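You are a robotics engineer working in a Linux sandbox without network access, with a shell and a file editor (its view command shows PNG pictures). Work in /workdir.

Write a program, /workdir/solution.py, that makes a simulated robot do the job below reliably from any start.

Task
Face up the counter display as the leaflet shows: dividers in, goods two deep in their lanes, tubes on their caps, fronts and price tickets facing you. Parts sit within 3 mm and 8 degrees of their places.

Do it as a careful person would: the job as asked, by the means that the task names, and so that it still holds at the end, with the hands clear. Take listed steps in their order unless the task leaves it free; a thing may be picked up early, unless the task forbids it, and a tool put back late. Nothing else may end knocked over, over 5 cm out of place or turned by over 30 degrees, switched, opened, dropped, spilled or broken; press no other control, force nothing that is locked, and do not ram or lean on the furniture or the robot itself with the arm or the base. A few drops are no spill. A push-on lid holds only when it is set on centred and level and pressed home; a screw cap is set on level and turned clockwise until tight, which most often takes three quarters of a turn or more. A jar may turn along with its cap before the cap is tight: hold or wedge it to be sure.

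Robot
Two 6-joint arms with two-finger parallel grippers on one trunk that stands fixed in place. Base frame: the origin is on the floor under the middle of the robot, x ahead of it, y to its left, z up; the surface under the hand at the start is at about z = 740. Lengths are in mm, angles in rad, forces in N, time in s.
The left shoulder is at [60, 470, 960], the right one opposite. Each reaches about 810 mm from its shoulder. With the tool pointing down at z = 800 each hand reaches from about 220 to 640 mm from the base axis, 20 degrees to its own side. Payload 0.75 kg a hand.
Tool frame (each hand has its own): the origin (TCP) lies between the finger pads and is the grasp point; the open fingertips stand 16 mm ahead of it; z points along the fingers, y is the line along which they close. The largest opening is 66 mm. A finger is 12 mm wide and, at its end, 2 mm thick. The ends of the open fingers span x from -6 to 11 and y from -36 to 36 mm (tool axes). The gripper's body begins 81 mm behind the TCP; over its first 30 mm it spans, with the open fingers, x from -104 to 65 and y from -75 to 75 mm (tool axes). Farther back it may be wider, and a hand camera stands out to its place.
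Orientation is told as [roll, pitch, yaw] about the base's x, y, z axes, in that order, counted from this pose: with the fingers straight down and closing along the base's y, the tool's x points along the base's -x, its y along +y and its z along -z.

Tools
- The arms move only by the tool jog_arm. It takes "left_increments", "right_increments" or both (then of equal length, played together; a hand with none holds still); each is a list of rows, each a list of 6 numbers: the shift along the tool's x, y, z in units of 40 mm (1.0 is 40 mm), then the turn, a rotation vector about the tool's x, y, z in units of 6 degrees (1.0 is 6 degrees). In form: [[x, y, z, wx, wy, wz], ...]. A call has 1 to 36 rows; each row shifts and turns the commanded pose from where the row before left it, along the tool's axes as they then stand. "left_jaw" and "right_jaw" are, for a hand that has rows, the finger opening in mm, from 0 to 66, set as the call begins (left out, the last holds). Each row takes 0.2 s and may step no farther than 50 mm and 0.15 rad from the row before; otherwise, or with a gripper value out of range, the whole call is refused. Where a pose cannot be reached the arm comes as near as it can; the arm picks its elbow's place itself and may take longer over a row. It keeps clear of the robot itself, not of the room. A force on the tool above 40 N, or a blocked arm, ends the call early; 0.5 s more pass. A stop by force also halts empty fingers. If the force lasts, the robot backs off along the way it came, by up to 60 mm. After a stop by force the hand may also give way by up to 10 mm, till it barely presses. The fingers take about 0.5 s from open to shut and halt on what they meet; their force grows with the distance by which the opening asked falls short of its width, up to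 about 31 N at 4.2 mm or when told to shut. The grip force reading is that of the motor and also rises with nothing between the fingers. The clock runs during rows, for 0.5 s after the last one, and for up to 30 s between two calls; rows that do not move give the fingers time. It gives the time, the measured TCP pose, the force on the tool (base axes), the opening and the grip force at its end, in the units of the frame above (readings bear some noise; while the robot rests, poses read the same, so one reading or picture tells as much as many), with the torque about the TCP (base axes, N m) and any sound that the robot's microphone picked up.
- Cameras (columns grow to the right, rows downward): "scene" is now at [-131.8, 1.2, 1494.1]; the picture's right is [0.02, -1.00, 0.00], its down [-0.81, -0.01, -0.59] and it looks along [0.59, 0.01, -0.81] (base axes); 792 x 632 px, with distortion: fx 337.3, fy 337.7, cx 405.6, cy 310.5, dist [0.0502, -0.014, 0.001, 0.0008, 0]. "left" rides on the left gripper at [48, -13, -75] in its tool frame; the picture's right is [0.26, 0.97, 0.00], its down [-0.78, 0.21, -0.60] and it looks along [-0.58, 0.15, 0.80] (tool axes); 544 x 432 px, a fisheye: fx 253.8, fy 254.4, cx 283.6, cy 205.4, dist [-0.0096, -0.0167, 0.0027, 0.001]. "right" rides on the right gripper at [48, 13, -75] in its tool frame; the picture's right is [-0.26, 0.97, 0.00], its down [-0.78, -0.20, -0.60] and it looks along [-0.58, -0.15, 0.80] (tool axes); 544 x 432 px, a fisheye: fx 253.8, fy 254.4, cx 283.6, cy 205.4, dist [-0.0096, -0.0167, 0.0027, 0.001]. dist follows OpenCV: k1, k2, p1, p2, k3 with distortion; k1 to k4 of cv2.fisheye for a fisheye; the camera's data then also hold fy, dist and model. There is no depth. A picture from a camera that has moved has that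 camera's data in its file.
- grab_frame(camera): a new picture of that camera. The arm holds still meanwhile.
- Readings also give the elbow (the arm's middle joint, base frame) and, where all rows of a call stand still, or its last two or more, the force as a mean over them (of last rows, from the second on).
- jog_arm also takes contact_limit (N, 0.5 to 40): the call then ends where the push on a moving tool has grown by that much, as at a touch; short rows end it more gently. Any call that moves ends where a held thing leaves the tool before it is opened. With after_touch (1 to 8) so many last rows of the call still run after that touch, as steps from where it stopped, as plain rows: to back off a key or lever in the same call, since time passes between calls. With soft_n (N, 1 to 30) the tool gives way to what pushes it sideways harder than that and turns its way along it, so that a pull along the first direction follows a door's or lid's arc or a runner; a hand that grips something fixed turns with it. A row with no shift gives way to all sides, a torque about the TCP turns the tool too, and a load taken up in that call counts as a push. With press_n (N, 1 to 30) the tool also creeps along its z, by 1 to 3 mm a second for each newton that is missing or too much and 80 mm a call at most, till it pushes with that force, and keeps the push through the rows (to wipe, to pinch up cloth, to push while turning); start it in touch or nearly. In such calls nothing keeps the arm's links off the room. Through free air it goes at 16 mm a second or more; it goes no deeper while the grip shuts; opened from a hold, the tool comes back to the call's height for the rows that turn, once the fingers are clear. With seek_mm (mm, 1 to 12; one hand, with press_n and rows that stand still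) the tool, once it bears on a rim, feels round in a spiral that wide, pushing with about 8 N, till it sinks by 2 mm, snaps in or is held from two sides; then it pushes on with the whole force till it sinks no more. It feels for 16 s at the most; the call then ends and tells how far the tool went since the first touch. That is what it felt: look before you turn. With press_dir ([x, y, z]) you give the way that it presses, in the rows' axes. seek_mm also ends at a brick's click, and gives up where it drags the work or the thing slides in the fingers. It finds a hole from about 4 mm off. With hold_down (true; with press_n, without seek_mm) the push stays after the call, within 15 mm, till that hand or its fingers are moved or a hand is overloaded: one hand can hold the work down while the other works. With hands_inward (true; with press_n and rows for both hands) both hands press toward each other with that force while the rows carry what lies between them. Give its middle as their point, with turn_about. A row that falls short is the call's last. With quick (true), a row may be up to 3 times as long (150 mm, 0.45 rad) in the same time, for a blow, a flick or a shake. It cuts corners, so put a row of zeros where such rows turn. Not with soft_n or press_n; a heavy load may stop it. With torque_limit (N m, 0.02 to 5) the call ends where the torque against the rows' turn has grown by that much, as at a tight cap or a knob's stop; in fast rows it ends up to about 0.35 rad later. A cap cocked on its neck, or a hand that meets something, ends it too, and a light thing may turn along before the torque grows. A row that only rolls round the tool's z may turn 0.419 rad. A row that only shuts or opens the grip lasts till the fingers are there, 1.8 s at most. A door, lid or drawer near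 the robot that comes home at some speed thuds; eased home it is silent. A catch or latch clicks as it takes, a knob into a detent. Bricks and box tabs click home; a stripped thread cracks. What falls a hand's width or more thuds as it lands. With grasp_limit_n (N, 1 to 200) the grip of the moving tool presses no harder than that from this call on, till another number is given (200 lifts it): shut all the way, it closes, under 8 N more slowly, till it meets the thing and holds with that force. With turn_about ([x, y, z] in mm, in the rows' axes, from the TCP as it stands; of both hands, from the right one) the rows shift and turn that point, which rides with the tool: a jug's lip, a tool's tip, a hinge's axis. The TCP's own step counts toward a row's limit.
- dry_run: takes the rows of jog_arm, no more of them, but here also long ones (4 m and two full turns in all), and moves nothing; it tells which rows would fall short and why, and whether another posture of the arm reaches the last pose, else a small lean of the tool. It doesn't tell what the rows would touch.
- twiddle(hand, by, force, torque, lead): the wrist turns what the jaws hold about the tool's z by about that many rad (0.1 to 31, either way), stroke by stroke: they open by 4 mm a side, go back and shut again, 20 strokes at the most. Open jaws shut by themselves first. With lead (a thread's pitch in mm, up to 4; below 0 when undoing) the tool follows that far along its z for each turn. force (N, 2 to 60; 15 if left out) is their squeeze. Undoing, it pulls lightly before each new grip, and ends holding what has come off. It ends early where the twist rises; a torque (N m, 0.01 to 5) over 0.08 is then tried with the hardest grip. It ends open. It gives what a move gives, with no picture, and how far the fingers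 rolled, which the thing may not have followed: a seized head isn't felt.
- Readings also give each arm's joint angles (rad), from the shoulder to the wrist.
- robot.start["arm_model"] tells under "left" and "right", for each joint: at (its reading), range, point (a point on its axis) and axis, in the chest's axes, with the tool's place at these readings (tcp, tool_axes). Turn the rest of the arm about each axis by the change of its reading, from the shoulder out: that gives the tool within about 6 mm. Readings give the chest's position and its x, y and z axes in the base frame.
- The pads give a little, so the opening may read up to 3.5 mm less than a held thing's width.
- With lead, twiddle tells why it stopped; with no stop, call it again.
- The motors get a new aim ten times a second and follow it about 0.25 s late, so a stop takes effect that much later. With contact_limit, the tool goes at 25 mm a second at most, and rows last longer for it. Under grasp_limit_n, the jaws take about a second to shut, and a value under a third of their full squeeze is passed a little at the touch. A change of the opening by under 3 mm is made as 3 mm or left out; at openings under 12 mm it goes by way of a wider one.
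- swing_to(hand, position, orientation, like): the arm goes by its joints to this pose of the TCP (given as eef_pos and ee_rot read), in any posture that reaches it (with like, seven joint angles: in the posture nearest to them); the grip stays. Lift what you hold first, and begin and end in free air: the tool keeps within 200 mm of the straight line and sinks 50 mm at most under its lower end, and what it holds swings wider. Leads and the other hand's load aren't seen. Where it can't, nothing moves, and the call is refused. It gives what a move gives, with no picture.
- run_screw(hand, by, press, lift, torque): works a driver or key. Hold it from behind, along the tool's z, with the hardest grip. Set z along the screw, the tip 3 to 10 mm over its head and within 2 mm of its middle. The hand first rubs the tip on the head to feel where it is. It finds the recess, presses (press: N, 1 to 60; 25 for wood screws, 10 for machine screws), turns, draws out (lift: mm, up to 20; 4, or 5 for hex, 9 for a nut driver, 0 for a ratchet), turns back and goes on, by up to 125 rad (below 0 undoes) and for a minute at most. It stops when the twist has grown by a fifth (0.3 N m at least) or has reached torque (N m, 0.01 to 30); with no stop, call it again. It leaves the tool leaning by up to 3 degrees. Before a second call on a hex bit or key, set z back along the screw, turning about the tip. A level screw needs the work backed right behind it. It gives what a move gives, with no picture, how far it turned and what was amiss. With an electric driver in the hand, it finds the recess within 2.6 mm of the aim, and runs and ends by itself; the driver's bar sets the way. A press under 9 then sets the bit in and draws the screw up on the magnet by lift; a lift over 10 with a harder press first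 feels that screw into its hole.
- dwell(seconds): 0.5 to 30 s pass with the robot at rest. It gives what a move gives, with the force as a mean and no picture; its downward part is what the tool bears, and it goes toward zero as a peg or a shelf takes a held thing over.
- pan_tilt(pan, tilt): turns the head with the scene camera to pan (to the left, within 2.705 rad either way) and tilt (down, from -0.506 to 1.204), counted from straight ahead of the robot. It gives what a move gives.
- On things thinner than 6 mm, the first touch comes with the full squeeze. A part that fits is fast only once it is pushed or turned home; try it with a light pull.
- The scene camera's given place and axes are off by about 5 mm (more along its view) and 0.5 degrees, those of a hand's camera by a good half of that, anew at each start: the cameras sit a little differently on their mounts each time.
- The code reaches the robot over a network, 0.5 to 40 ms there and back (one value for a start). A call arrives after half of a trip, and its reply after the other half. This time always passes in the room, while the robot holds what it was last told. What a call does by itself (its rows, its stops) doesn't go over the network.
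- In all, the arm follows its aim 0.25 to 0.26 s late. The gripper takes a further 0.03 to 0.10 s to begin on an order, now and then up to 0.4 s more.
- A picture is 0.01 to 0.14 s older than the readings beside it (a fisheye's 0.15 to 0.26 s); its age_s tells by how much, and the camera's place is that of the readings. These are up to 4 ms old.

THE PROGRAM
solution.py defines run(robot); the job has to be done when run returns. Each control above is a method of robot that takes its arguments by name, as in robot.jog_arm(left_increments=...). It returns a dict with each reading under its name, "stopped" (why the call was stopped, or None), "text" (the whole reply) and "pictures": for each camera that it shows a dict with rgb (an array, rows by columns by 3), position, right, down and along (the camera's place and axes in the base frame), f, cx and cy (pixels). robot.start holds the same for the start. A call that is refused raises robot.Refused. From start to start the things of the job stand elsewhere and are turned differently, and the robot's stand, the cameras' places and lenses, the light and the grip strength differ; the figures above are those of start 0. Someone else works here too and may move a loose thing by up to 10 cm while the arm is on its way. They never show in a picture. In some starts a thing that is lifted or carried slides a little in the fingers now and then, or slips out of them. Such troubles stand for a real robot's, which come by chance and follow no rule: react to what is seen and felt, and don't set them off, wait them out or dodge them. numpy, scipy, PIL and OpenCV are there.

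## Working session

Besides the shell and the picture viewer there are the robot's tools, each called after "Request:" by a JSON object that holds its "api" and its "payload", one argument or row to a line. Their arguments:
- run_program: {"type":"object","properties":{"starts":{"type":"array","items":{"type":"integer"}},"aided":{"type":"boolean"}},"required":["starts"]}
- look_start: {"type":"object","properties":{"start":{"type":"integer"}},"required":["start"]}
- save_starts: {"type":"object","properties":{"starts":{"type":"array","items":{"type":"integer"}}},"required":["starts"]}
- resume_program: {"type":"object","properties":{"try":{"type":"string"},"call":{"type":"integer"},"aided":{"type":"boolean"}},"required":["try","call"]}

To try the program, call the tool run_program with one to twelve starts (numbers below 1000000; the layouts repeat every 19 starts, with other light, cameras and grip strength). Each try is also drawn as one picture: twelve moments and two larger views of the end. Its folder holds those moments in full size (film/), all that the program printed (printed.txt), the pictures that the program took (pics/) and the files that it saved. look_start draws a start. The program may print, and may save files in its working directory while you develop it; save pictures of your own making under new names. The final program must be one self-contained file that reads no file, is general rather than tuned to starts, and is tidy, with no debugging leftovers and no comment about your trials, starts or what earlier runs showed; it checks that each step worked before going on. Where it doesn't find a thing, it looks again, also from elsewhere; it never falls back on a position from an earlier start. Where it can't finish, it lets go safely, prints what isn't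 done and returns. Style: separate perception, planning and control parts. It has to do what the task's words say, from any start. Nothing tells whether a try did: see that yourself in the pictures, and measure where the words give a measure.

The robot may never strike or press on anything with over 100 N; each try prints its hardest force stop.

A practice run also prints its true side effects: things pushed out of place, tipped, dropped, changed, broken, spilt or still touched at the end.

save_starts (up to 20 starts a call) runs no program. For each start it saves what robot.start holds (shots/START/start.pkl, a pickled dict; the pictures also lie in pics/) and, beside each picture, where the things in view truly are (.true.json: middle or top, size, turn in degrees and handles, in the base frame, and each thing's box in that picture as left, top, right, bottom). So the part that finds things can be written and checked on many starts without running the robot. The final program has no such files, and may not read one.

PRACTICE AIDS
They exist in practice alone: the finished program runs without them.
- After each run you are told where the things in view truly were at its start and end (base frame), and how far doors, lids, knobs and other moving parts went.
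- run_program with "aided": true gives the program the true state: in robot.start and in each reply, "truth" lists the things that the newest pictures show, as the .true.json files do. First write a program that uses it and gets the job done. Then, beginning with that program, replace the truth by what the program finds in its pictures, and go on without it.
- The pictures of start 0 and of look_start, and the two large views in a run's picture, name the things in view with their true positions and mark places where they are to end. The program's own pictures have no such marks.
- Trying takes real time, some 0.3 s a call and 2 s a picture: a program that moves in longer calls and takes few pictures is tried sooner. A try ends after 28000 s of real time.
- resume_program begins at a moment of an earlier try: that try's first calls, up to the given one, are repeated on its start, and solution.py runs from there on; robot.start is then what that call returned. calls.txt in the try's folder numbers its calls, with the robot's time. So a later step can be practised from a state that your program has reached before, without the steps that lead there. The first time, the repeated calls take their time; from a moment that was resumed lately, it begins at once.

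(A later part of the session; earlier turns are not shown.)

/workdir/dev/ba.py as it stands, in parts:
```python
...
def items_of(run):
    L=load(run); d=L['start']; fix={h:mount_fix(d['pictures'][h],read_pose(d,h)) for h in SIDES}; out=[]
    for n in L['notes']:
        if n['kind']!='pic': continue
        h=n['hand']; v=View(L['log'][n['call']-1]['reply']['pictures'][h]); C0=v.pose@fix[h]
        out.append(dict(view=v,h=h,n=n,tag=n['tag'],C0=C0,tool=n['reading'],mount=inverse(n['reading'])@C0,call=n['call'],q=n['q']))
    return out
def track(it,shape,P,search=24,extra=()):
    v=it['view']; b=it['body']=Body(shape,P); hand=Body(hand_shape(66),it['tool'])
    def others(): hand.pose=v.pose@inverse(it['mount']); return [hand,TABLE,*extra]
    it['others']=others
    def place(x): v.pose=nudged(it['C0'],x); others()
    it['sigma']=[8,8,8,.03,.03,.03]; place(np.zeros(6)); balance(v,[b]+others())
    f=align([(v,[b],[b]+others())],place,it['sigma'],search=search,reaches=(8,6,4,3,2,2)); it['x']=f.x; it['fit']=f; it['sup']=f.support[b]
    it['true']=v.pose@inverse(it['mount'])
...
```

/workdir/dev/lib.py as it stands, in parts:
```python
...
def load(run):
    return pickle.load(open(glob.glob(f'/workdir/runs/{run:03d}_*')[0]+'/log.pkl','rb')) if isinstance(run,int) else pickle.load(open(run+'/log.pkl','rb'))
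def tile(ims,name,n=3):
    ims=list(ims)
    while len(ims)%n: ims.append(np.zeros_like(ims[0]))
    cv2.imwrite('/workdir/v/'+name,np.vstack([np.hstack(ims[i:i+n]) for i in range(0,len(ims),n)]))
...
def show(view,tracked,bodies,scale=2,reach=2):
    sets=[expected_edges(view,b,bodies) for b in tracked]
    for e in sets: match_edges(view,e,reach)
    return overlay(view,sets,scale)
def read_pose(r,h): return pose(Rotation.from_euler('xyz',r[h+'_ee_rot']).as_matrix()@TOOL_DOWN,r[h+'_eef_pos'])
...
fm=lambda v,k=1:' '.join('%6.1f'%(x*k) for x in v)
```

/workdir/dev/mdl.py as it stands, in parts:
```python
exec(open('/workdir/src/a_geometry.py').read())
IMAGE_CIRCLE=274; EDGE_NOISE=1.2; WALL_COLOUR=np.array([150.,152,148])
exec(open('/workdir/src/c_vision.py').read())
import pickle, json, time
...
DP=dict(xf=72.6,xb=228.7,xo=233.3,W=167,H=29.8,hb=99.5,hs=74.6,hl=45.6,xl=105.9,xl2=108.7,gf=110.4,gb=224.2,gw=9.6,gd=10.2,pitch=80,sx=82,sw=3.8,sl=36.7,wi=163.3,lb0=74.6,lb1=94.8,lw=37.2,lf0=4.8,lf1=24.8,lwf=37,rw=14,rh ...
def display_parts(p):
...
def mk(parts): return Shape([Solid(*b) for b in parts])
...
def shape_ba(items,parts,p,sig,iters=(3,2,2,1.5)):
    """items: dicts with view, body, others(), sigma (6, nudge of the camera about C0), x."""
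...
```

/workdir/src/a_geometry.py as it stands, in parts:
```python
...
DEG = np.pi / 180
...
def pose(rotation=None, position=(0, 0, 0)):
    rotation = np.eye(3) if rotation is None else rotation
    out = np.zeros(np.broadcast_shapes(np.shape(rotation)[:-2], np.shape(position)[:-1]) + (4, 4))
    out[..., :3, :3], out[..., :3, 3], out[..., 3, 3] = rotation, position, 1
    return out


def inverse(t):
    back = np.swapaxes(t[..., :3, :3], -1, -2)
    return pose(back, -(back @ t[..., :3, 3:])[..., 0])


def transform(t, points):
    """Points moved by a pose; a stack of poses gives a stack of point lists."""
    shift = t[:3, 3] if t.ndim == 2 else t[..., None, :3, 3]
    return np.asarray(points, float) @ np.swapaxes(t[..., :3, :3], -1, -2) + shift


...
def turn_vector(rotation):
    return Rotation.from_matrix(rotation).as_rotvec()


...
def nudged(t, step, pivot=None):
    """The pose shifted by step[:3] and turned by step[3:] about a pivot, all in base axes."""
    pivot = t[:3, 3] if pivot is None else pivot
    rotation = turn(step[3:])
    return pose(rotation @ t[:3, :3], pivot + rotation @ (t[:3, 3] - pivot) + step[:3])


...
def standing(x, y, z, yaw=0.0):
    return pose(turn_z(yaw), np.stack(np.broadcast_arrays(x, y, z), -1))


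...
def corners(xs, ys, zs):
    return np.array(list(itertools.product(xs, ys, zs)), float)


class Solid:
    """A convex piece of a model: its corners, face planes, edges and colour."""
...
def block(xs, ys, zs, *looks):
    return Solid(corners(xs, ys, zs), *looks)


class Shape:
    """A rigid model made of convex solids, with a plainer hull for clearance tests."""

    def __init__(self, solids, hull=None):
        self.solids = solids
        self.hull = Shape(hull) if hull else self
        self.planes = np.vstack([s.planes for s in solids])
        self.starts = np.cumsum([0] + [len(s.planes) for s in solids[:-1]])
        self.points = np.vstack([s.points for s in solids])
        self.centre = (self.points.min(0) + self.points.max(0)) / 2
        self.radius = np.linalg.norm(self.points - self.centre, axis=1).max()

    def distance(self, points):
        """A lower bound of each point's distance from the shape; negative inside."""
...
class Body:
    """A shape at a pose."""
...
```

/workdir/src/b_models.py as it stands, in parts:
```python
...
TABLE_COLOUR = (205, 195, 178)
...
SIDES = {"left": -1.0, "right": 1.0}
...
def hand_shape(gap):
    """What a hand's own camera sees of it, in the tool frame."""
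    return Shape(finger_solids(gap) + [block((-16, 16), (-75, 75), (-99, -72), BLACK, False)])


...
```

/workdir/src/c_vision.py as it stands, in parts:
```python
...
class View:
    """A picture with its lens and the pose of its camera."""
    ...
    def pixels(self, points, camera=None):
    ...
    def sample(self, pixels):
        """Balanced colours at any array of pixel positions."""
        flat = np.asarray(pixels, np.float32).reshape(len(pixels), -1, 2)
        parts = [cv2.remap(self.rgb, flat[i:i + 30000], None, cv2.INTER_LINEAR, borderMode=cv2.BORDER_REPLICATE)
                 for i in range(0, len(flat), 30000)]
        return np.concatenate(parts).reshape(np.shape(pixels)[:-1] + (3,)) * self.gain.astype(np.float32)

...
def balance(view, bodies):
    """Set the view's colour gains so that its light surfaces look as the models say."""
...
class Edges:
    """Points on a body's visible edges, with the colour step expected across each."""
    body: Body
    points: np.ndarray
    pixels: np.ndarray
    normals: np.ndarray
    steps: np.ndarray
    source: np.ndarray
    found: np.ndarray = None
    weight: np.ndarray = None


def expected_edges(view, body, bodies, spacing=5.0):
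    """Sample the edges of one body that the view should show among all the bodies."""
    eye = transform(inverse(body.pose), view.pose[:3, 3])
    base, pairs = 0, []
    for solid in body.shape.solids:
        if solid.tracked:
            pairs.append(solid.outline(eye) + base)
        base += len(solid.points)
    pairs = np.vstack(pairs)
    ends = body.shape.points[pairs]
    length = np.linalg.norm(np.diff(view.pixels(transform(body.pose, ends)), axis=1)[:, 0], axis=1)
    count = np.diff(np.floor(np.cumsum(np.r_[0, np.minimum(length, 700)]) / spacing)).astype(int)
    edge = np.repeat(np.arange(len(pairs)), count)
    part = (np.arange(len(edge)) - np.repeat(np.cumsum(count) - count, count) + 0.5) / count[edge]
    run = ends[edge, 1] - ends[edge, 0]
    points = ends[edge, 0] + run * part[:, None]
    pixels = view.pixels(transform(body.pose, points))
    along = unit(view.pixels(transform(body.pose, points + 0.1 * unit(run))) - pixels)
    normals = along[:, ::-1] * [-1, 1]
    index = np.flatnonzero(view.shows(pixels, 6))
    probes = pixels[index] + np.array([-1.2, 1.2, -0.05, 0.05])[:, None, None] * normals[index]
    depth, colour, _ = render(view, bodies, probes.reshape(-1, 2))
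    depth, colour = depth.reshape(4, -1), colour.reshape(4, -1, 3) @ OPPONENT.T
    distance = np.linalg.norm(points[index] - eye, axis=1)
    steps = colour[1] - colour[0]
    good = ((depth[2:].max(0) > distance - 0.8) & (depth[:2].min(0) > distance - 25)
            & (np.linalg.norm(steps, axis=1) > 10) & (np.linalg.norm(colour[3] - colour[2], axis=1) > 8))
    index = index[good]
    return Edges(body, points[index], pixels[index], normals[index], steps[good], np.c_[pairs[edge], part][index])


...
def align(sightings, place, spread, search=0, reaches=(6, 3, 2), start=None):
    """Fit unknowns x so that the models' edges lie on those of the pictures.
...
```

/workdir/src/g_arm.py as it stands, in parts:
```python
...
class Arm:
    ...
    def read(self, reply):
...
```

View /workdir/v/a.png

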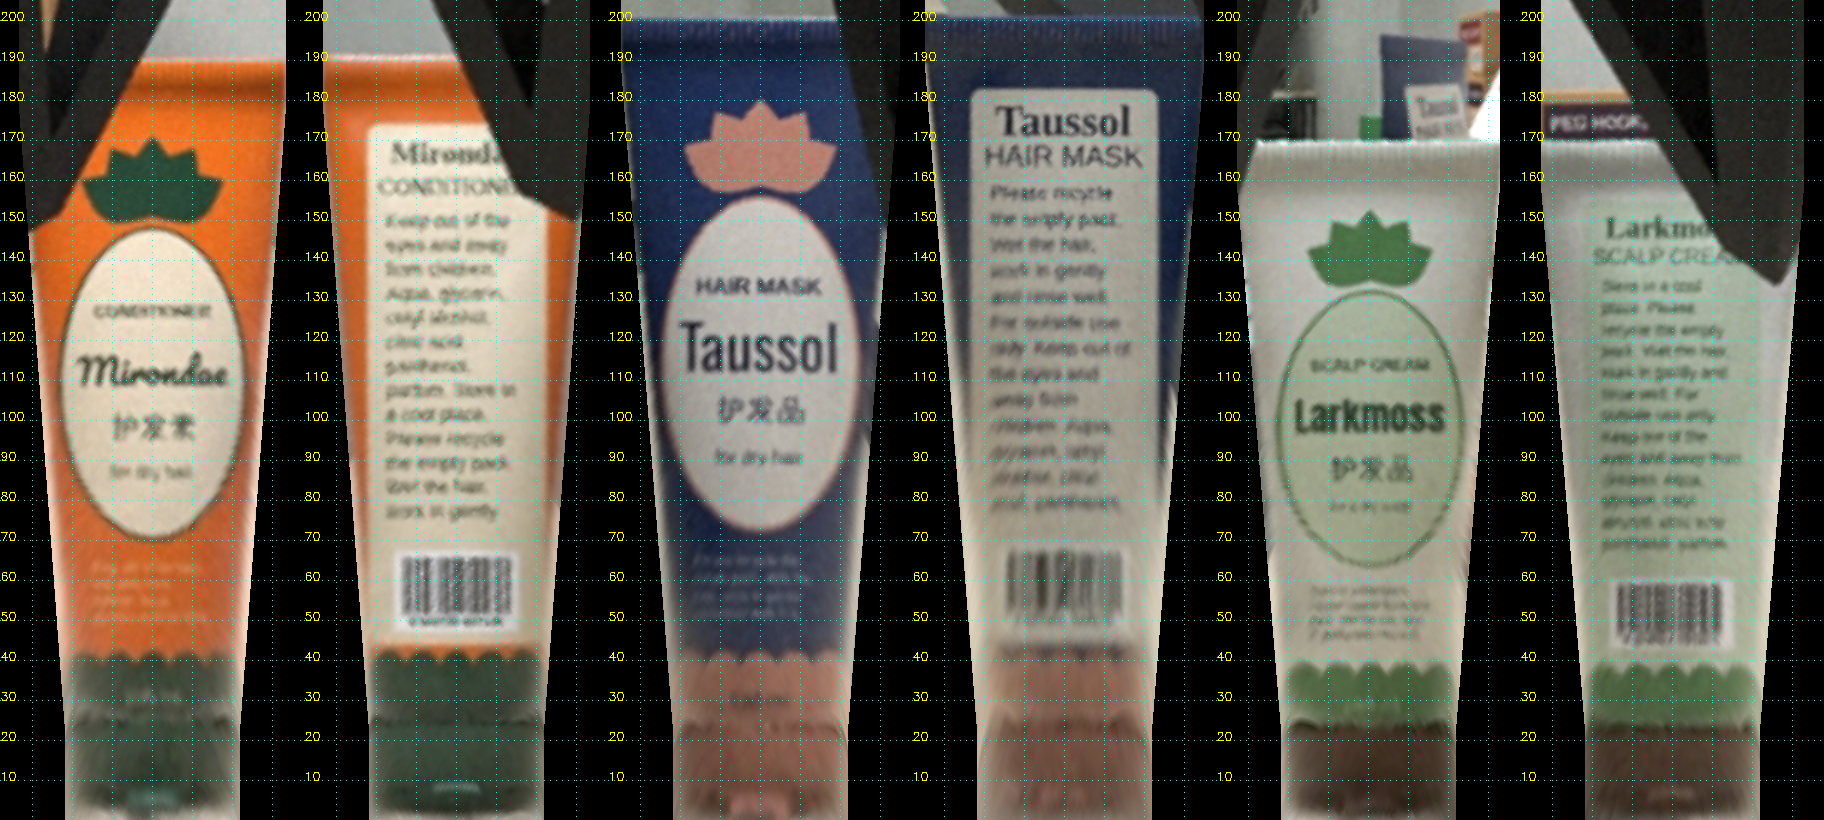

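```bash
cd /workdir/dev; cat > ba_b.py <<'E'
exec(open('ba.py').read())
IT=items_of(6); ims=[]
def face(it,o,u,w,ur,wr,s=4,g=1):
    v=it['view']; U,Wv=np.meshgrid(np.arange(*ur,np.sign(ur[1]-ur[0])/s),np.arange(*wr,-1/s))
    X=np.array(o)+U[...,None]*u+Wv[...,None]*np.array(w); raw=v.sample(v.pixels(transform(it['body'].pose,X))); im=np.clip(255*(raw[:,:,::-1]/255)**g,0,255).astype(np.uint8).copy()
    for z in range(-200,200,10):
        y=int((wr[0]-z)*s)
        if 0<=y<len(im): im[y,::8]=(255,255,0); cv2.putText(im,str(z),(0,y),0,.4,(0,255,255))
        x=int((z-ur[0])*s*np.sign(ur[1]-ur[0]))
        if 0<=x<im.shape[1]: im[::8,x]=(255,255,0); cv2.putText(im,str(z),(x,10),0,.35,(0,255,255))
    return im
def parts(p): return [(corners((-p['d'],p['d']),(-p['w'],p['w']),(0,135)),(105,175,110),True)]
p=dict(d=22,w=25); its=[it for it in IT if it['tag']!='tray' and 'box' in it['tag']['name']]
for it in its: t=it['tag']; track(it,mk(parts(p)),standing(*t['centre'][:2],740,(t['yaw']+90)*DEG))
print([(i['call'],round(float(i['sup']),2)) for i in its]); shape_ba(its,parts,p,{}); B={i['call']:i for i in its}
A=np.hstack([face(B[160],(-22,0,0),(0,1,0),(0,0,1),(30,-30),(140,-5)),face(B[166],(-22,0,0),(0,1,0),(0,0,1),(30,-30),(140,-5)),face(B[87],(22,0,0),(0,1,0),(0,0,1),(-30,30),(140,-5)),face(B[82],(0,25,0),(1,0,0),(0,0,1),(30,-30),(140,-5)),face(B[166],(0,0,135),(0,1,0),(1,0,0),(30,-30),(70,-75))])
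def parts(p):
    an=np.linspace(0,np.pi/2,5); r=p['r']
    blade=[(s*(p['L']-r+r*np.cos(a)),y,55-r+r*np.sin(a)) for s in (1,-1) for a in an for y in (-p['t'],p['t'])]
    return [(corners((-p['Lf'],p['Lf']),(-p['w'],p['w']),(0,p['h'])),(60,60,58),True),(np.vstack([blade,corners((-p['L'],p['L']),(-p['t'],p['t']),(4,))]),(60,60,58),True)]
p=dict(L=55,Lf=55,w=8,h=10,t=2,r=10); its=[it for it in IT if it['tag']!='tray' and 'divider' in it['tag']['name']]
for it in its: t=it['tag']; track(it,mk(parts(p)),standing(*t['centre'][:2],740,(t['yaw']+90)*DEG))
print([(i['call'],round(float(i['sup']),2)) for i in its]); shape_ba(its,parts,p,{'Lf':.01}); D={i['call']:i for i in its}
Bm=np.vstack([face(D[100],(0,2,0),(1,0,0),(0,0,1),(-65,65),(62,-10.5),g=.5),face(D[114],(0,2,0),(1,0,0),(0,0,1),(-65,65),(62,-10.5),g=.5)])
cv2.imwrite('../v/a.png',np.hstack([A,Bm]))
its=[it for it in IT if it['tag']=='tray']; dv=[i['body'] for i in D.values()]
for it in its: track(it,mk(display_parts(DP)),standing(358,-149.5,740),extra=[Body(dv[0].shape,standing(401,-83,740,-70*DEG))])
print([(i['call'],round(float(i['sup']),2)) for i in its]); shape_ba(its,display_parts,dict(DP),{'pitch':0,'yc':.3,'rth':0,'H':.2})
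r=[face(its[k],(0,0,29.8),(0,1,0),(1,0,0),yr,(120,66),s=6) for k,yr in ((2,(10,-130)),(4,(-30,-170)),(3,(-30,-170)))]
r+=[face(its[k],(0,0,z),(0,1,0),(1,0,0),yr,xr,s=6) for k,z,yr,xr in ((4,29.8,(-30,-170),(234,180)),(7,16,(-60,-200),(27,-27)))]
r+=[face(its[6],(-2.5,0,0),(0,1,0),(0,0,1),(-30,-170),(60,6),s=6)]
tile(r,'b.png',2)
E
OMP_NUM_THREADS=1 python3 ba_b.py
```

```text
[(82, 0.88), (84, 0.89), (87, 0.9), (154, 0.82), (157, 0.92), (160, 0.93), (166, 0.79)]
3 mad 0.123 step 0.24
2 mad 0.106 step 0.02
2 mad 0.098 step 0.01
1.5 mad 0.096 step 0.01
{'d': 21.8, 'w': 24.7}
{'d': 0.1, 'w': 0.11}
[(8, 0.81), (12, 0.87), (100, 0.75), (105, 0.76), (108, 0.57), (111, 0.77), (114, 0.75)]
3 mad 0.202 step 0.78
2 mad 0.154 step 0.18
2 mad 0.14 step 0.05
1.5 mad 0.127 step 0.04
{'L': 55.1, 'Lf': 55.0, 'w': 7.7, 'h': 10.2, 't': 1.8, 'r': 11.1}
{'L': 0.19, 'Lf': 0.01, 'w': 0.21, 'h': 0.14, 't': 0.04, 'r': 0.34}
[(91, 0.93), (94, 0.76), (171, 0.74), (174, 0.71), (177, 0.83), (180, 0.78), (183, 0.92), (186, 0.79)]
3 mad 0.251 step 0.63
2 mad 0.211 step 0.14
2 mad 0.206 step 0.11
1.5 mad 0.201 step 0.18
{'xf': 72.5, 'xb': 228.5, 'xo': 233.9, 'W': 166.3, 'H': 29.7, 'hb': 99.2, 'hs': 74.2, 'hl': 45.1, 'xl': 106.0, 'xl2': 108.8, 'gf': 110.1, 'gb': 224.1, 'gw': 9.3, 'gd': 10.2, 'pitch': 80.0, 'sx': 81.8, 'sw': 3.6, 'sl': 36.6, 'wi': 162.5, 'lb0': 74.6, 'lb1': 94.8, 'lw': 37.0, 'lf0': 4.7, 'lf1': 24.7, 'lwf': 37.1, 'rw': 13.8, 'rh': 15.7, 'rl': 171.2, 'rt': 194.3, 'rth': 1.5, 'rtw': 12.1, 'yc': -0.0}
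{'xf': 0.08, 'xb': 0.18, 'xo': 0.27, 'W': 0.12, 'H': 0.09, 'hb': 0.12, 'hs': 0.17, 'hl': 0.11, 'xl': 0.12, 'xl2': 0.13, 'gf': 0.31, 'gb': 0.38, 'gw': 0.05, 'gd': 0.17, 'sx': 0.09, 'sw': 0.04, 'sl': 0.16, 'wi': 0.13, 'lb0': 0.12, 'lb1': 0.11, 'lw': 0.1, 'lf0': 0.21, 'lf1': 0.1, 'lwf': 0.19, 'rw': 0.05, 'rh': 0.1, 'rl': 0.24, 'rt': 0.29, 'rtw': 0.14, 'yc': 0.11}
```

View /workdir/v/a.png

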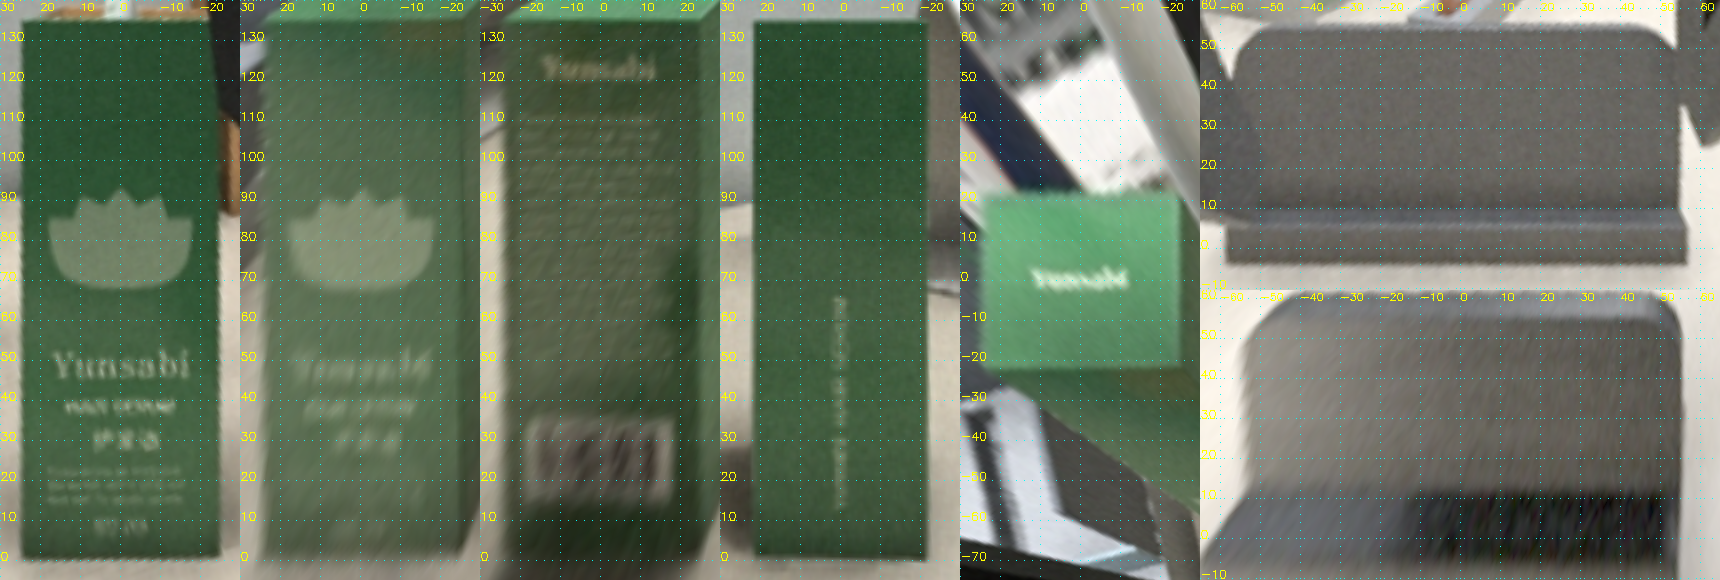

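View /workdir/v/b.png

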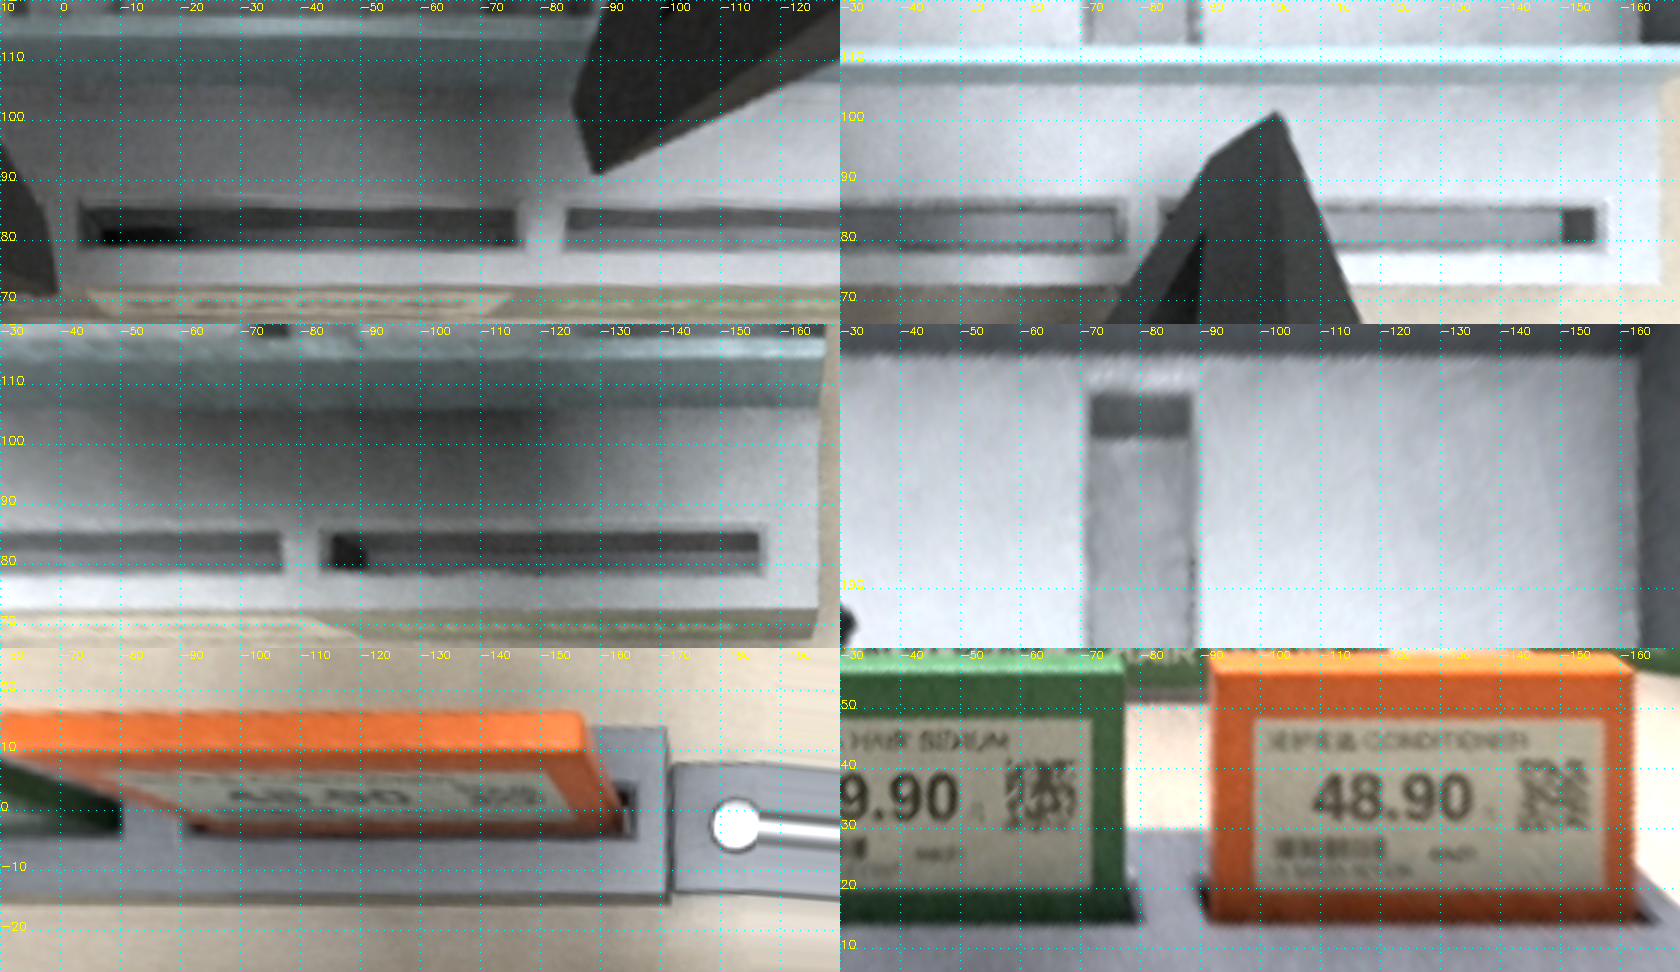

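```bash
cd /workdir/dev; python3 -c "
import numpy as np,cv2
p=np.load('plan2.npy'); print(p.min(),p.max())
im=np.clip(255*(p/p.max())**.6,0,255).astype(np.uint8); cv2.imwrite('../v/a.png',im)"
```

```text
-24.205523416399956 260.4368980228901<string>:4: RuntimeWarning: invalid value encountered in power
<string>:4: RuntimeWarning: invalid value encountered in cast
```

View /workdir/v/a.png

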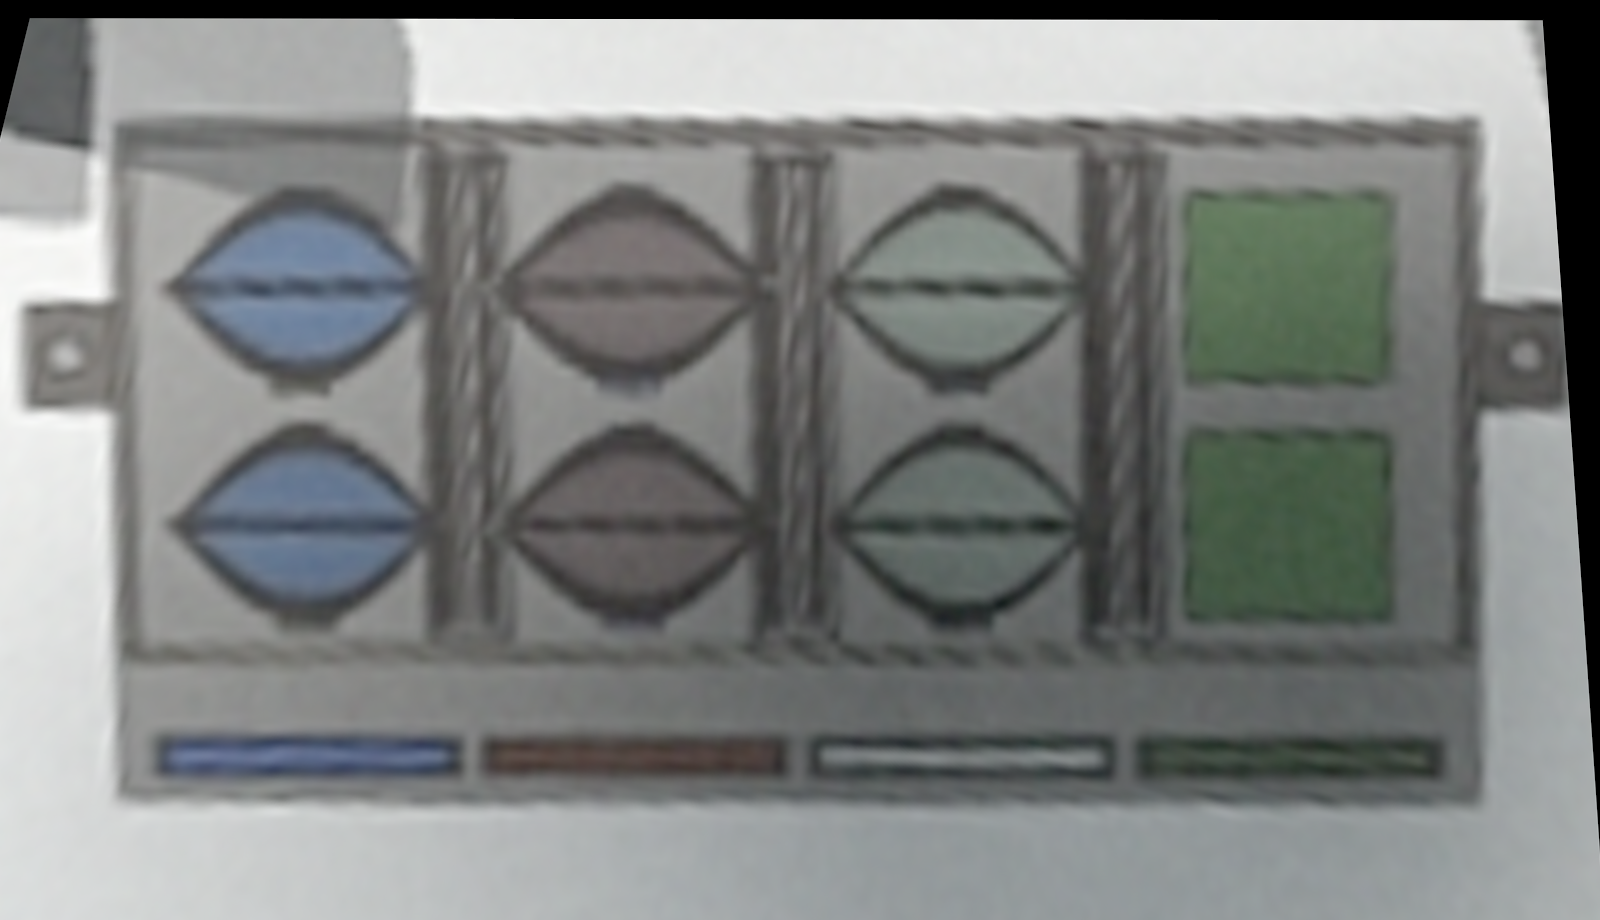

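```bash
cd /workdir/src; python3 - <<'E'
s=open('a_geometry.py').read()
s=s.replace('''    """A rigid model made of convex solids, with a plainer hull for clearance tests."""

    def __init__(self, solids, hull=None):
        self.solids = solids
''','''    """A rigid model: convex solids, outlines printed on them, and a plainer hull for clearance tests."""

    def __init__(self, solids, hull=None, marks=()):
        self.solids = solids
        self.marks = np.concatenate([np.stack([m[:-1], m[1:]], 1) for m in marks] + [np.zeros((0, 2, 3))])
''')
open('a_geometry.py','w').write(s)
s=open('c_vision.py').read()
a=s.index('    base, pairs = 0, []');b=s.index('    length = np.linalg.norm(np.diff')
s=s[:a]+'''    ends = np.vstack([body.shape.marks] + [s.points[s.outline(eye)] for s in body.shape.solids if s.tracked])
'''+s[b:]
s=s.replace("np.arange(len(pairs))","np.arange(len(ends))")
s=s.replace('''    good = ((depth[2:].max(0) > distance - 0.8) & (depth[:2].min(0) > distance - 25)
            & (np.linalg.norm(steps, axis=1) > 10) & (np.linalg.norm(colour[3] - colour[2], axis=1) > 8))
''','''    crisp = (np.linalg.norm(colour[3] - colour[2], axis=1) > 8) | (edge[index] < len(body.shape.marks))
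    good = (crisp & (depth[2:].max(0) > distance - 0.8) & (depth[:2].min(0) > distance - 25)
            & (np.linalg.norm(steps, axis=1) > 10))
''').replace(", np.c_[pairs[edge], part][index])",")").replace("    source: np.ndarray\n","")
open('c_vision.py','w').write(s)
E
cat > b_things.py <<'E'


# ======================================================================
# Models: the display and the things that go into it
# ======================================================================
# The display's frame lies on the table under the middle of the ticket rack, x toward the back.
# A thing's frame lies in the middle of its foot, and its front faces -x.

DECK_Z, GROOVE_Z, SLOT_Z = 30.0, 20.0, 18.0
RACK_TOP, RACK_Z = 16.0, 4.0
SLOT_X, GROOVE_X, FRONT_ROW_X, BACK_ROW_X = 82.0, 167.0, 137.5, 194.4
LANE_Y = (120.0, 40.0, -40.0, -120.0)
GROOVE_Y = (80.0, 0.0, -80.0)
RACK_Y = (127.5, 42.5, -42.5, -127.5)
TABLE_X, TABLE_Y = (-128.0, 620.0), (-650.0, 650.0)


def slotted(xs, half_width, zs, colour, slot_xs, slot_ys, half_length):
    """A plate with a row of slots through it."""
    cuts = sorted([-half_width, half_width] + [y + s * half_length for y in slot_ys for s in (-1, 1)])
    return ([block(ends, (-half_width, half_width), zs, colour) for ends in zip(xs, slot_xs)]
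            + [block(slot_xs, ys, zs, colour) for ys in zip(cuts[::2], cuts[1::2])])


def display_shape():
    deck, wall, rack, width = (200, 206, 218), (175, 182, 198), (120, 127, 140), (-166.6, 166.6)
    solids = slotted((107, 228.6), 166.6, (0, 29.8), deck, (110.2, 224.1), GROOVE_Y, 9.4)
    solids += slotted((72.5, 107), 166.6, (0, 29.8), deck, (78.3, 85.6), LANE_Y, 36.6)
    solids += slotted((-13.9, 13.9), 171.5, (0, 15.9), rack, (-4.2, 4.2), RACK_Y, 37.5)
    solids += [block((109, 226), (-100, 100), (0, 19.6), (165, 168, 176)),
               block((76, 88), (-160, 160), (0, SLOT_Z), (140, 142, 150), False),
               block((-12.2, 12.2), (-194.2, 194.2), (0, 1.5), rack)]
    walls = [block((228.6, 233.6), width, (0, 99.4), wall), block((106, 108.8), width, (29.8, 45.4), (180, 212, 225))]
    walls += [block((108.8, 228.6), (163 * side, 166.6 * side), (29.8, 74.4), wall) for side in (-1, 1)]
    for y, ink in zip(LANE_Y, [(330, 160, 85), (75, 100, 230), (285, 288, 285), (90, 190, 110)]):
        solids += [block((228.4, 228.6), (y - 37.1, y + 37.1), (74.6, 94.8), ink),
                   block((72.3, 72.5), (y - 37.1, y + 37.1), (4.8, 24.8), 0.8 * np.array(ink))]
    hull = [block((72.5, 233.6), width, (0, DECK_Z)), block((-14, 14), (-172, 172), (0, RACK_TOP)),
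            block((-13, 13), (-195, 195), (0, 3)), block((165, 191), (-190, 190), (0, 3))]
    return Shape(solids + walls, hull + walls)


DISPLAY = display_shape()
TABLE = Shape([block(TABLE_X, TABLE_Y, (-40, 0), TABLE_COLOUR, False)])


def rectangle(half_width, low, high):
    return np.array([(-half_width, low), (half_width, low), (half_width, high), (-half_width, high)], float)


def ellipse(half_width, low, high, count=32):
    angle = np.arange(count) * 2 * np.pi / count
    return np.c_[half_width * np.cos(angle), (low + high) / 2 + (high - low) / 2 * np.sin(angle)]


def lotus(half_width, low, high):
    half = np.array([(0, 0.04), (0.4, 0), (0.7, 0.08), (0.9, 0.27), (1, 0.52), (0.68, 0.55), (0.62, 0.86), (0.24, 0.78)])
    return np.vstack([half, [(0, 1)], half[:0:-1] * [-1, 1]]) * [half_width, high - low] + [0, low]


def painter(colour, front, back):
    """A colour function from a ground colour and each face's prints, as (outline in y and z, ink)."""
    sheets = np.full((2, 840, 320, 3), colour, np.float32)
    for sheet, prints in zip(sheets, (front, back)):
        for outline, ink in prints:
            cv2.fillPoly(sheet, [np.rint((outline + [40, 0]) * 4).astype(np.int32)], tuple(map(float, ink)))

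    def paint(points):
        column, row = np.clip(np.rint((points[:, 1:] + [40, 0]) * 4), 0, [319, 839]).astype(int).T
        return sheets[(points[:, 0] > 0).astype(int), row, column]
    return paint


def printed_line(outline, depth):
    """A closed outline in y and z laid on the surface x = depth(y, z)."""
    ends = zip(outline, np.roll(outline, -1, 0))
    flat = np.vstack([np.linspace(a, b, 2 + int(np.linalg.norm(b - a) / 6))[:-1] for a, b in ends] + [outline[:1]])
    return np.c_[np.broadcast_to(depth(*flat.T), len(flat)), flat]


def tube_section(z, width, height):
    """Half the width and half the thickness of a tube at a height."""
    rise = np.clip((z - 24) / (height - 31), 0, 1)
    return 22 + (width / 2 - 22) * rise ** 1.08, 22 - 21 * rise ** 1.85


def tube_shape(width, height, colour, cap, accent, label):
    def rings(levels, count):
        angle = np.arange(count) * 2 * np.pi / count
        wide, thick = tube_section(np.array(levels)[:, None], width, height)
        return np.stack(np.broadcast_arrays(thick * np.cos(angle), wide * np.sin(angle), np.c_[levels]), -1).reshape(-1, 3)

    def depth(y, z):
        wide, thick = tube_section(z, width, height)
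        return thick * np.sqrt(np.maximum(1 - (y / wide) ** 2, 0))

    def up(*parts):
        return 24 + (height - 24) * np.array(parts)

    band = (rectangle(40, 0, *up(0.098)), accent)
    oval, leaf = ellipse(0.345 * width, *up(0.276, 0.746)), lotus(0.106 * (height - 24), *up(0.752, 0.885))
    panel, code = rectangle(width / 3, *up(0.115, 0.905)), rectangle(14, *up(0.15, 0.25))
    paint = painter(colour, [band, (ellipse(0.345 * width + 0.6, *up(0.272, 0.75)), accent), (oval, label), (leaf, accent)],
                    [band, (panel, label), (code, (170, 170, 170))])
    crimp = corners((-1.2, 1.2), (-width / 2, width / 2), (height - 7, height))
    solids = [Solid(np.vstack([rings([0.0], 24) * [0.97, 0.97, 1], rings([2.0, 24.0], 24)]), cap),
              Solid(rings(np.linspace(24, height - 7, 8), 24), paint),
              Solid(np.vstack([crimp, corners((-1.2, 1.2), (-20, 20), (height - 40,))]), colour)]
    hull = Solid(np.vstack([rings(np.r_[0, up(0.2, 0.5, 0.75)], 12) * [1.04, 1.01, 1], crimp]))
    marks = [printed_line(outline, lambda y, z: -depth(y, z)) for outline in (oval, leaf)]
    marks += [printed_line(outline, depth) for outline in (panel, code)]
    return Shape(solids, [hull], marks)


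def box_shape():
    leaf, code = lotus(18.5, 68, 93), rectangle(18, 14, 35)
    paint = painter((100, 168, 106), [(leaf, (185, 225, 175))], [(code, (175, 175, 165))])
    marks = [printed_line(leaf, lambda y, z: -22), printed_line(code, lambda y, z: 22)]
    return Shape([block((-22, 22), (-25, 25), (0, 135), paint)], marks=marks)


def divider_shape():
    blade = [(end * (43.5 + 11.5 * np.cos(a)), y, 43.5 + 11.5 * np.sin(a))
             for end in (1, -1) for a in np.linspace(0, np.pi / 2, 5) for y in (-1.9, 1.9)]
    colour = (60, 60, 58)
    return Shape([block((-55, 55), (-7.9, 7.9), (0, 10), colour),
                  Solid(np.vstack([blade, corners((-55, 55), (-1.9, 1.9), (4,))]), colour)])


def ticket_shape(colour):
    screen = rectangle(29, 16, 44)
    return Shape([block((-2.5, 2.5), (-35, 35), (0, 52), painter(colour, [(screen, (225, 222, 195))], []))],
                 marks=[printed_line(screen, lambda y, z: -2.5)])
E
cd ../dev; cat > err1.py <<'E'
exec(open('lib.py').read())
SH={'orange tube':tube_shape(67,190,(330,155,55),(100,120,95),(95,125,98),(310,295,260)),'navy tube':tube_shape(70,200,(65,82,135),(190,135,110),(240,175,150),(280,277,268)),'white tube':tube_shape(66,170,(270,274,258),(120,93,72),(122,175,110),(240,260,222)),'green serum box':box_shape(),'lane divider':divider_shape()}
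for n,c in zip(('orange','blue','white','green'),[(290,140,65),(60,80,190),(250,250,240),(85,160,95)]): SH[n+' price ticket']=ticket_shape(c)
def mount_fix(pic,tool):
    v=View(pic); C0=inverse(tool)@v.pose; b=Body(hand_shape(66),np.eye(4)); v.gain=np.ones(3)*190/np.percentile(v.rgb,85)
    def place(x): v.pose=nudged(C0,x)
    f=align([(v,[b],[b])],place,[2,2,2,.003,.003,.003],reaches=(14,10,6,4,3,2))
    return inverse(C0)@v.pose
def world(start):
    tr={}
    for c in ('scene','left','right'):
        for t in json.load(open(f'/workdir/shots/{start}/pics/000_{c}.true.json'))['things']: tr[(t['name'],*t['centre'])]=t
    tr=[t for t in tr.values() if t['name'] in SH]
    B=[Body(SH[t['name']],standing(*t['centre'][:2],744 if 'ticket' in t['name'] else 740,(t['yaw']+90)*DEG)) for t in tr]
    b=[t for t in tr if t['name']=='blue price ticket'][0]['centre']; O=standing(b[0],50*round((b[1]-42.5)/50),740)
    for x in B:
        if x.pose[2,3]>742: x.pose[1,3]=O[1,3]+min(RACK_Y,key=lambda y:abs(x.pose[1,3]-O[1,3]-y))
    return B+[Body(DISPLAY,O)],Body(TABLE,O)
if __name__=='__main__':
  out=[]; ims=[]
  def do(start,recs,d):
    B,tb=world(start); fix={h:mount_fix(d['pictures'][h],read_pose(d,h)) for h in SIDES}
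    print('fix',[fix[h][:3,3] for h in SIDES])
    for h,pic,r,tag in recs:
        v=View(pic); tool=read_pose(r,h); C0=v.pose@fix[h]; mount=inverse(tool)@C0; hand=Body(hand_shape(66),tool)
        def place(x): hand.pose=nudged(tool,x); v.pose=hand.pose@mount
        place(np.zeros(6)); al=B+[tb,hand]; balance(v,al); t=time.time()
        near=[b for b in B if np.linalg.norm(transform(b.pose,b.shape.centre)-v.pose[:3,3])<450]
        f=align([(v,near,al)],place,[8,8,8,.03,.03,.03],search=24,reaches=(8,6,4,3,2,2))
        sup=sum(f.support[b]*f.count[b] for b in near)/sum(f.count.values()); q=np.delete(np.array(r[h+'_joint angles']),2)
        print(start,h[0],tag,'%.2f'%sup,sum(f.count.values()),fm(f.x[:3]),'|',fm(f.x[3:],57.3),'| m',fm(mount[:3,3]),fm(turn_vector(mount[:3,:3]),57.3),'%.1fs'%(time.time()-t))
        out.append(dict(start=start,h=h,q=q,x=f.x,cov=f.covariance,sup=sup,tool=tool,mount=mount,tag=tag,force=r[h+'_force']))
        if tag in (16,24,53,62,84,108,130,143,171): ims.append(show(v,near,al,1))
  L=load(6); do(2,[(n['hand'],L['log'][n['call']-1]['reply']['pictures'][n['hand']],L['log'][n['call']-2]['reply'],n['call']) for n in L['notes'] if n['kind']=='pic'],L['start'])
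  pickle.dump(out,open('err1.pkl','wb')); tile(ims,'a.png',3)
E
OMP_NUM_THREADS=1 python3 err1.py
```

```text
fix [array([ 0.14, -0.44,  4.27]), array([-0.64,  2.63, -1.76])]
2 l 8 0.70 437    3.1   -0.1   -0.5 |   -1.7   -0.6    1.2 | m   45.8  -11.8  -70.8  -31.0  -24.0   72.3 0.2s
2 l 12 0.79 444    2.9   -2.1    2.9 |   -2.4   -0.9    1.5 | m   46.4  -11.3  -70.9  -30.9  -24.0   72.3 0.2s
2 l 16 0.72 749   -0.6    0.8    1.7 |   -1.5   -0.6    1.2 | m   45.9  -12.6  -70.9  -31.0  -23.9   72.3 0.3s
2 l 20 0.73 656   -1.5    0.6   -4.0 |   -1.3    0.9   -0.5 | m   46.1  -12.3  -71.5  -31.0  -23.9   72.3 0.3s
2 l 24 0.74 721   -0.5    0.1    1.4 |   -2.0   -0.8    1.0 | m   45.2  -12.4  -71.0  -30.9  -23.9   72.3 0.3s
2 l 30 0.71 511    3.8   -0.7    2.1 |   -0.1    0.5    1.5 | m   46.1  -12.7  -71.4  -31.1  -24.0   72.3 0.2s
2 l 33 0.79 792   -3.9    8.5   -2.5 |    1.1    1.1    1.5 | m   46.5  -12.4  -71.4  -31.0  -24.0   72.3 0.2s
2 l 36 0.90 418   -5.0    6.0   -0.1 |    0.9    1.9    1.6 | m   46.4  -11.9  -71.7  -30.9  -24.0   72.3 0.2s
2 l 41 0.76 658   -5.9    3.2    3.6 |   -0.5    2.1    0.1 | m   45.9  -11.6  -70.7  -30.9  -23.9   72.3 0.2s
2 l 44 0.69 438   -8.1    2.5    4.3 |   -0.8    1.9    0.3 | m   45.3  -12.3  -70.7  -31.0  -23.9   72.4 0.2s
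2 l 47 0.78 334   -8.5    2.2    0.6 |    0.1    1.7    0.3 | m   45.9  -12.7  -71.0  -31.0  -23.9   72.3 0.2s
2 l 53 0.56 242   -2.2   -3.5   -3.3 |   -1.0    0.2    0.5 | m   46.6  -12.2  -71.5  -31.0  -23.9   72.3 0.1s
2 l 56 0.76 299    0.0   -3.7   -3.0 |   -1.5    0.4   -0.2 | m   46.2  -11.6  -71.3  -31.0  -23.9   72.2 0.1s
2 l 59 0.77 426    1.7   -2.2   -1.1 |   -2.2   -0.6    0.2 | m   46.0  -11.4  -71.0  -30.9  -24.1   72.3 0.1s
2 l 62 0.77 432    2.9   -0.5   -1.1 |   -1.7   -0.6    0.3 | m   45.6  -11.8  -71.2  -30.9  -24.0   72.3 0.1s
2 l 65 0.66 353    3.4    1.9   -1.3 |   -1.0   -1.3    1.5 | m   45.3  -12.3  -70.5  -31.0  -23.8   72.3 0.1s
2 l 68 0.74 358    3.2    1.5    1.0 |   -0.7   -1.2    1.0 | m   45.8  -12.6  -70.8  -31.1  -23.9   72.3 0.1s
2 l 71 0.72 360    1.1    7.9   -1.5 |    0.4    0.1    1.7 | m   46.5  -12.5  -71.0  -31.0  -23.9   72.4 0.1s
2 l 77 0.74 345   -7.7    5.7   -2.5 |    0.2    1.7    1.1 | m   46.5  -12.3  -71.8  -30.9  -24.0   72.3 0.1s
2 l 82 0.86 139    2.5    9.7    6.7 |   -0.8   -0.4    3.3 | m   45.9  -12.3  -71.3  -30.8  -24.0   72.4 0.1s
2 l 84 0.88 138   -0.3    3.0    3.9 |   -1.5   -0.6    0.4 | m   46.4  -12.6  -71.1  -31.0  -24.0   72.3 0.1s
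2 l 87 0.88 240    4.3    8.4    3.8 |   -0.8   -0.6    2.1 | m   46.2  -11.4  -70.9  -31.0  -23.9   72.4 0.1s
2 l 91 0.93 1151   -2.4   -0.6    0.3 |   -1.3    1.3    0.0 | m   46.4  -12.4  -71.4  -30.9  -24.0   72.3 0.4s
2 l 94 0.76 1172   -1.3    1.3    1.6 |   -1.2    1.1    0.6 | m   45.6  -12.6  -71.0  -31.0  -24.0   72.4 0.4s
2 r 100 0.78 249   -7.7   -0.1   -3.4 |   -1.6    2.6   -0.8 | m   48.6   13.1  -77.4  -25.8  -33.4  101.0 0.1s
2 r 105 0.79 525   -4.5    0.9   -2.0 |   -1.5    2.8   -0.9 | m   45.7   12.5  -77.6  -25.6  -33.3  101.0 0.2s
2 r 108 0.65 282    3.3   -0.1   -1.3 |   -2.0   -1.4   -1.7 | m   46.1   11.0  -77.2  -25.7  -33.3  101.0 0.1s
2 r 111 0.81 492    3.5    3.3    0.6 |   -0.6   -2.9   -1.0 | m   48.9   11.2  -77.1  -25.8  -33.4  101.0 0.2s
2 r 114 0.84 961   -0.3   -0.1    0.4 |   -1.3   -0.6   -2.0 | m   48.4   12.9  -77.2  -25.8  -33.4  101.0 0.3s
2 r 117 0.75 359   -5.2    3.9   -4.5 |    1.1    3.5   -0.4 | m   48.6   13.0  -78.1  -25.6  -33.4  100.9 0.1s
2 r 120 0.74 345   -2.5   -1.6   -2.3 |   -2.0    2.5   -2.8 | m   47.6   13.5  -77.3  -25.6  -33.4  101.0 0.1s
2 r 123 0.73 251    1.7   -3.2   -1.0 |   -3.8    1.5   -2.2 | m   47.2   13.0  -77.0  -25.7  -33.4  101.0 0.1s
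2 r 127 0.78 407    2.5   -1.9   -0.1 |   -4.1    0.2   -2.6 | m   46.1   12.1  -76.4  -25.7  -33.4  101.0 0.1s
2 r 130 0.34 251    4.8    2.8   -1.9 |   -1.0    0.8   -0.5 | m   46.3   11.1  -76.9  -25.7  -33.2  101.0 0.1s
2 r 133 0.73 174    5.3    0.1    2.4 |   -2.3   -2.2   -3.1 | m   47.5   10.6  -77.0  -25.7  -33.3  101.0 0.1s
2 r 136 0.87 207    5.9    6.3    3.7 |    0.6   -3.6    0.6 | m   48.8   11.9  -77.5  -25.8  -33.4  101.0 0.2s
2 r 139 0.75 240    0.6   -1.5    0.4 |   -0.6    0.6   -1.8 | m   48.6   11.7  -77.6  -25.8  -33.3  101.0 0.1s
2 r 143 0.66 915    2.9    4.0    2.0 |   -1.1   -3.2   -2.5 | m   47.6   10.5  -77.2  -25.8  -33.3  101.1 0.3s
2 r 146 0.85 598    3.1    7.6    4.2 |    0.8   -4.3   -0.2 | m   48.6   12.2  -77.6  -25.7  -33.4  101.0 0.3s
2 r 150 0.79 359   -2.0   -1.2   -6.9 |   -3.0    3.0   -2.1 | m   48.4   12.8  -77.0  -25.8  -33.3  101.0 0.2s
2 r 154 0.25 802    1.6    1.6    5.7 |   -1.2   -2.5    1.8 | m   47.4   10.7  -77.2  -25.8  -33.3  101.0 0.3s
2 r 157 0.78 668    3.4    3.5    2.3 |   -1.1   -2.9   -2.1 | m   48.4   11.5  -77.1  -25.8  -33.3  101.0 0.3s
2 r 160 0.80 799    0.4   10.9    0.2 |    2.6   -1.4    0.5 | m   48.7   12.2  -78.2  -25.7  -33.3  101.0 0.3s
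2 r 166 0.79 733   -5.4    1.2   -2.3 |   -0.8    1.4   -1.7 | m   48.5   12.6  -77.5  -25.7  -33.3  101.0 0.3s
2 r 171 0.74 1478    0.6    0.8   -0.7 |   -2.3   -1.5   -2.4 | m   48.4   12.1  -76.8  -25.8  -33.4  101.0 0.5s
2 r 174 0.71 1383    1.7   -0.8   -0.1 |   -1.4   -1.0   -1.8 | m   47.7   13.4  -77.4  -25.7  -33.3  101.0 0.4s
2 r 177 0.85 1097    3.9    6.8    4.6 |    1.4   -2.8   -0.7 | m   46.4   13.0  -77.8  -25.7  -33.3  101.0 0.4s
2 r 180 0.84 899    3.0    5.2    3.4 |    0.5   -1.4   -1.2 | m   47.5   13.5  -77.8  -25.7  -33.4  101.0 0.4s
2 r 183 0.93 1384    0.2    7.1    2.1 |    1.8   -2.1   -0.7 | m   48.5   13.0  -77.7  -25.8  -33.3  101.0 0.4s
2 r 186 0.79 1151    0.4    1.3    1.0 |   -0.2   -0.5   -1.6 | m   47.2   13.5  -77.2  -25.7  -33.4  101.0 0.3s
```

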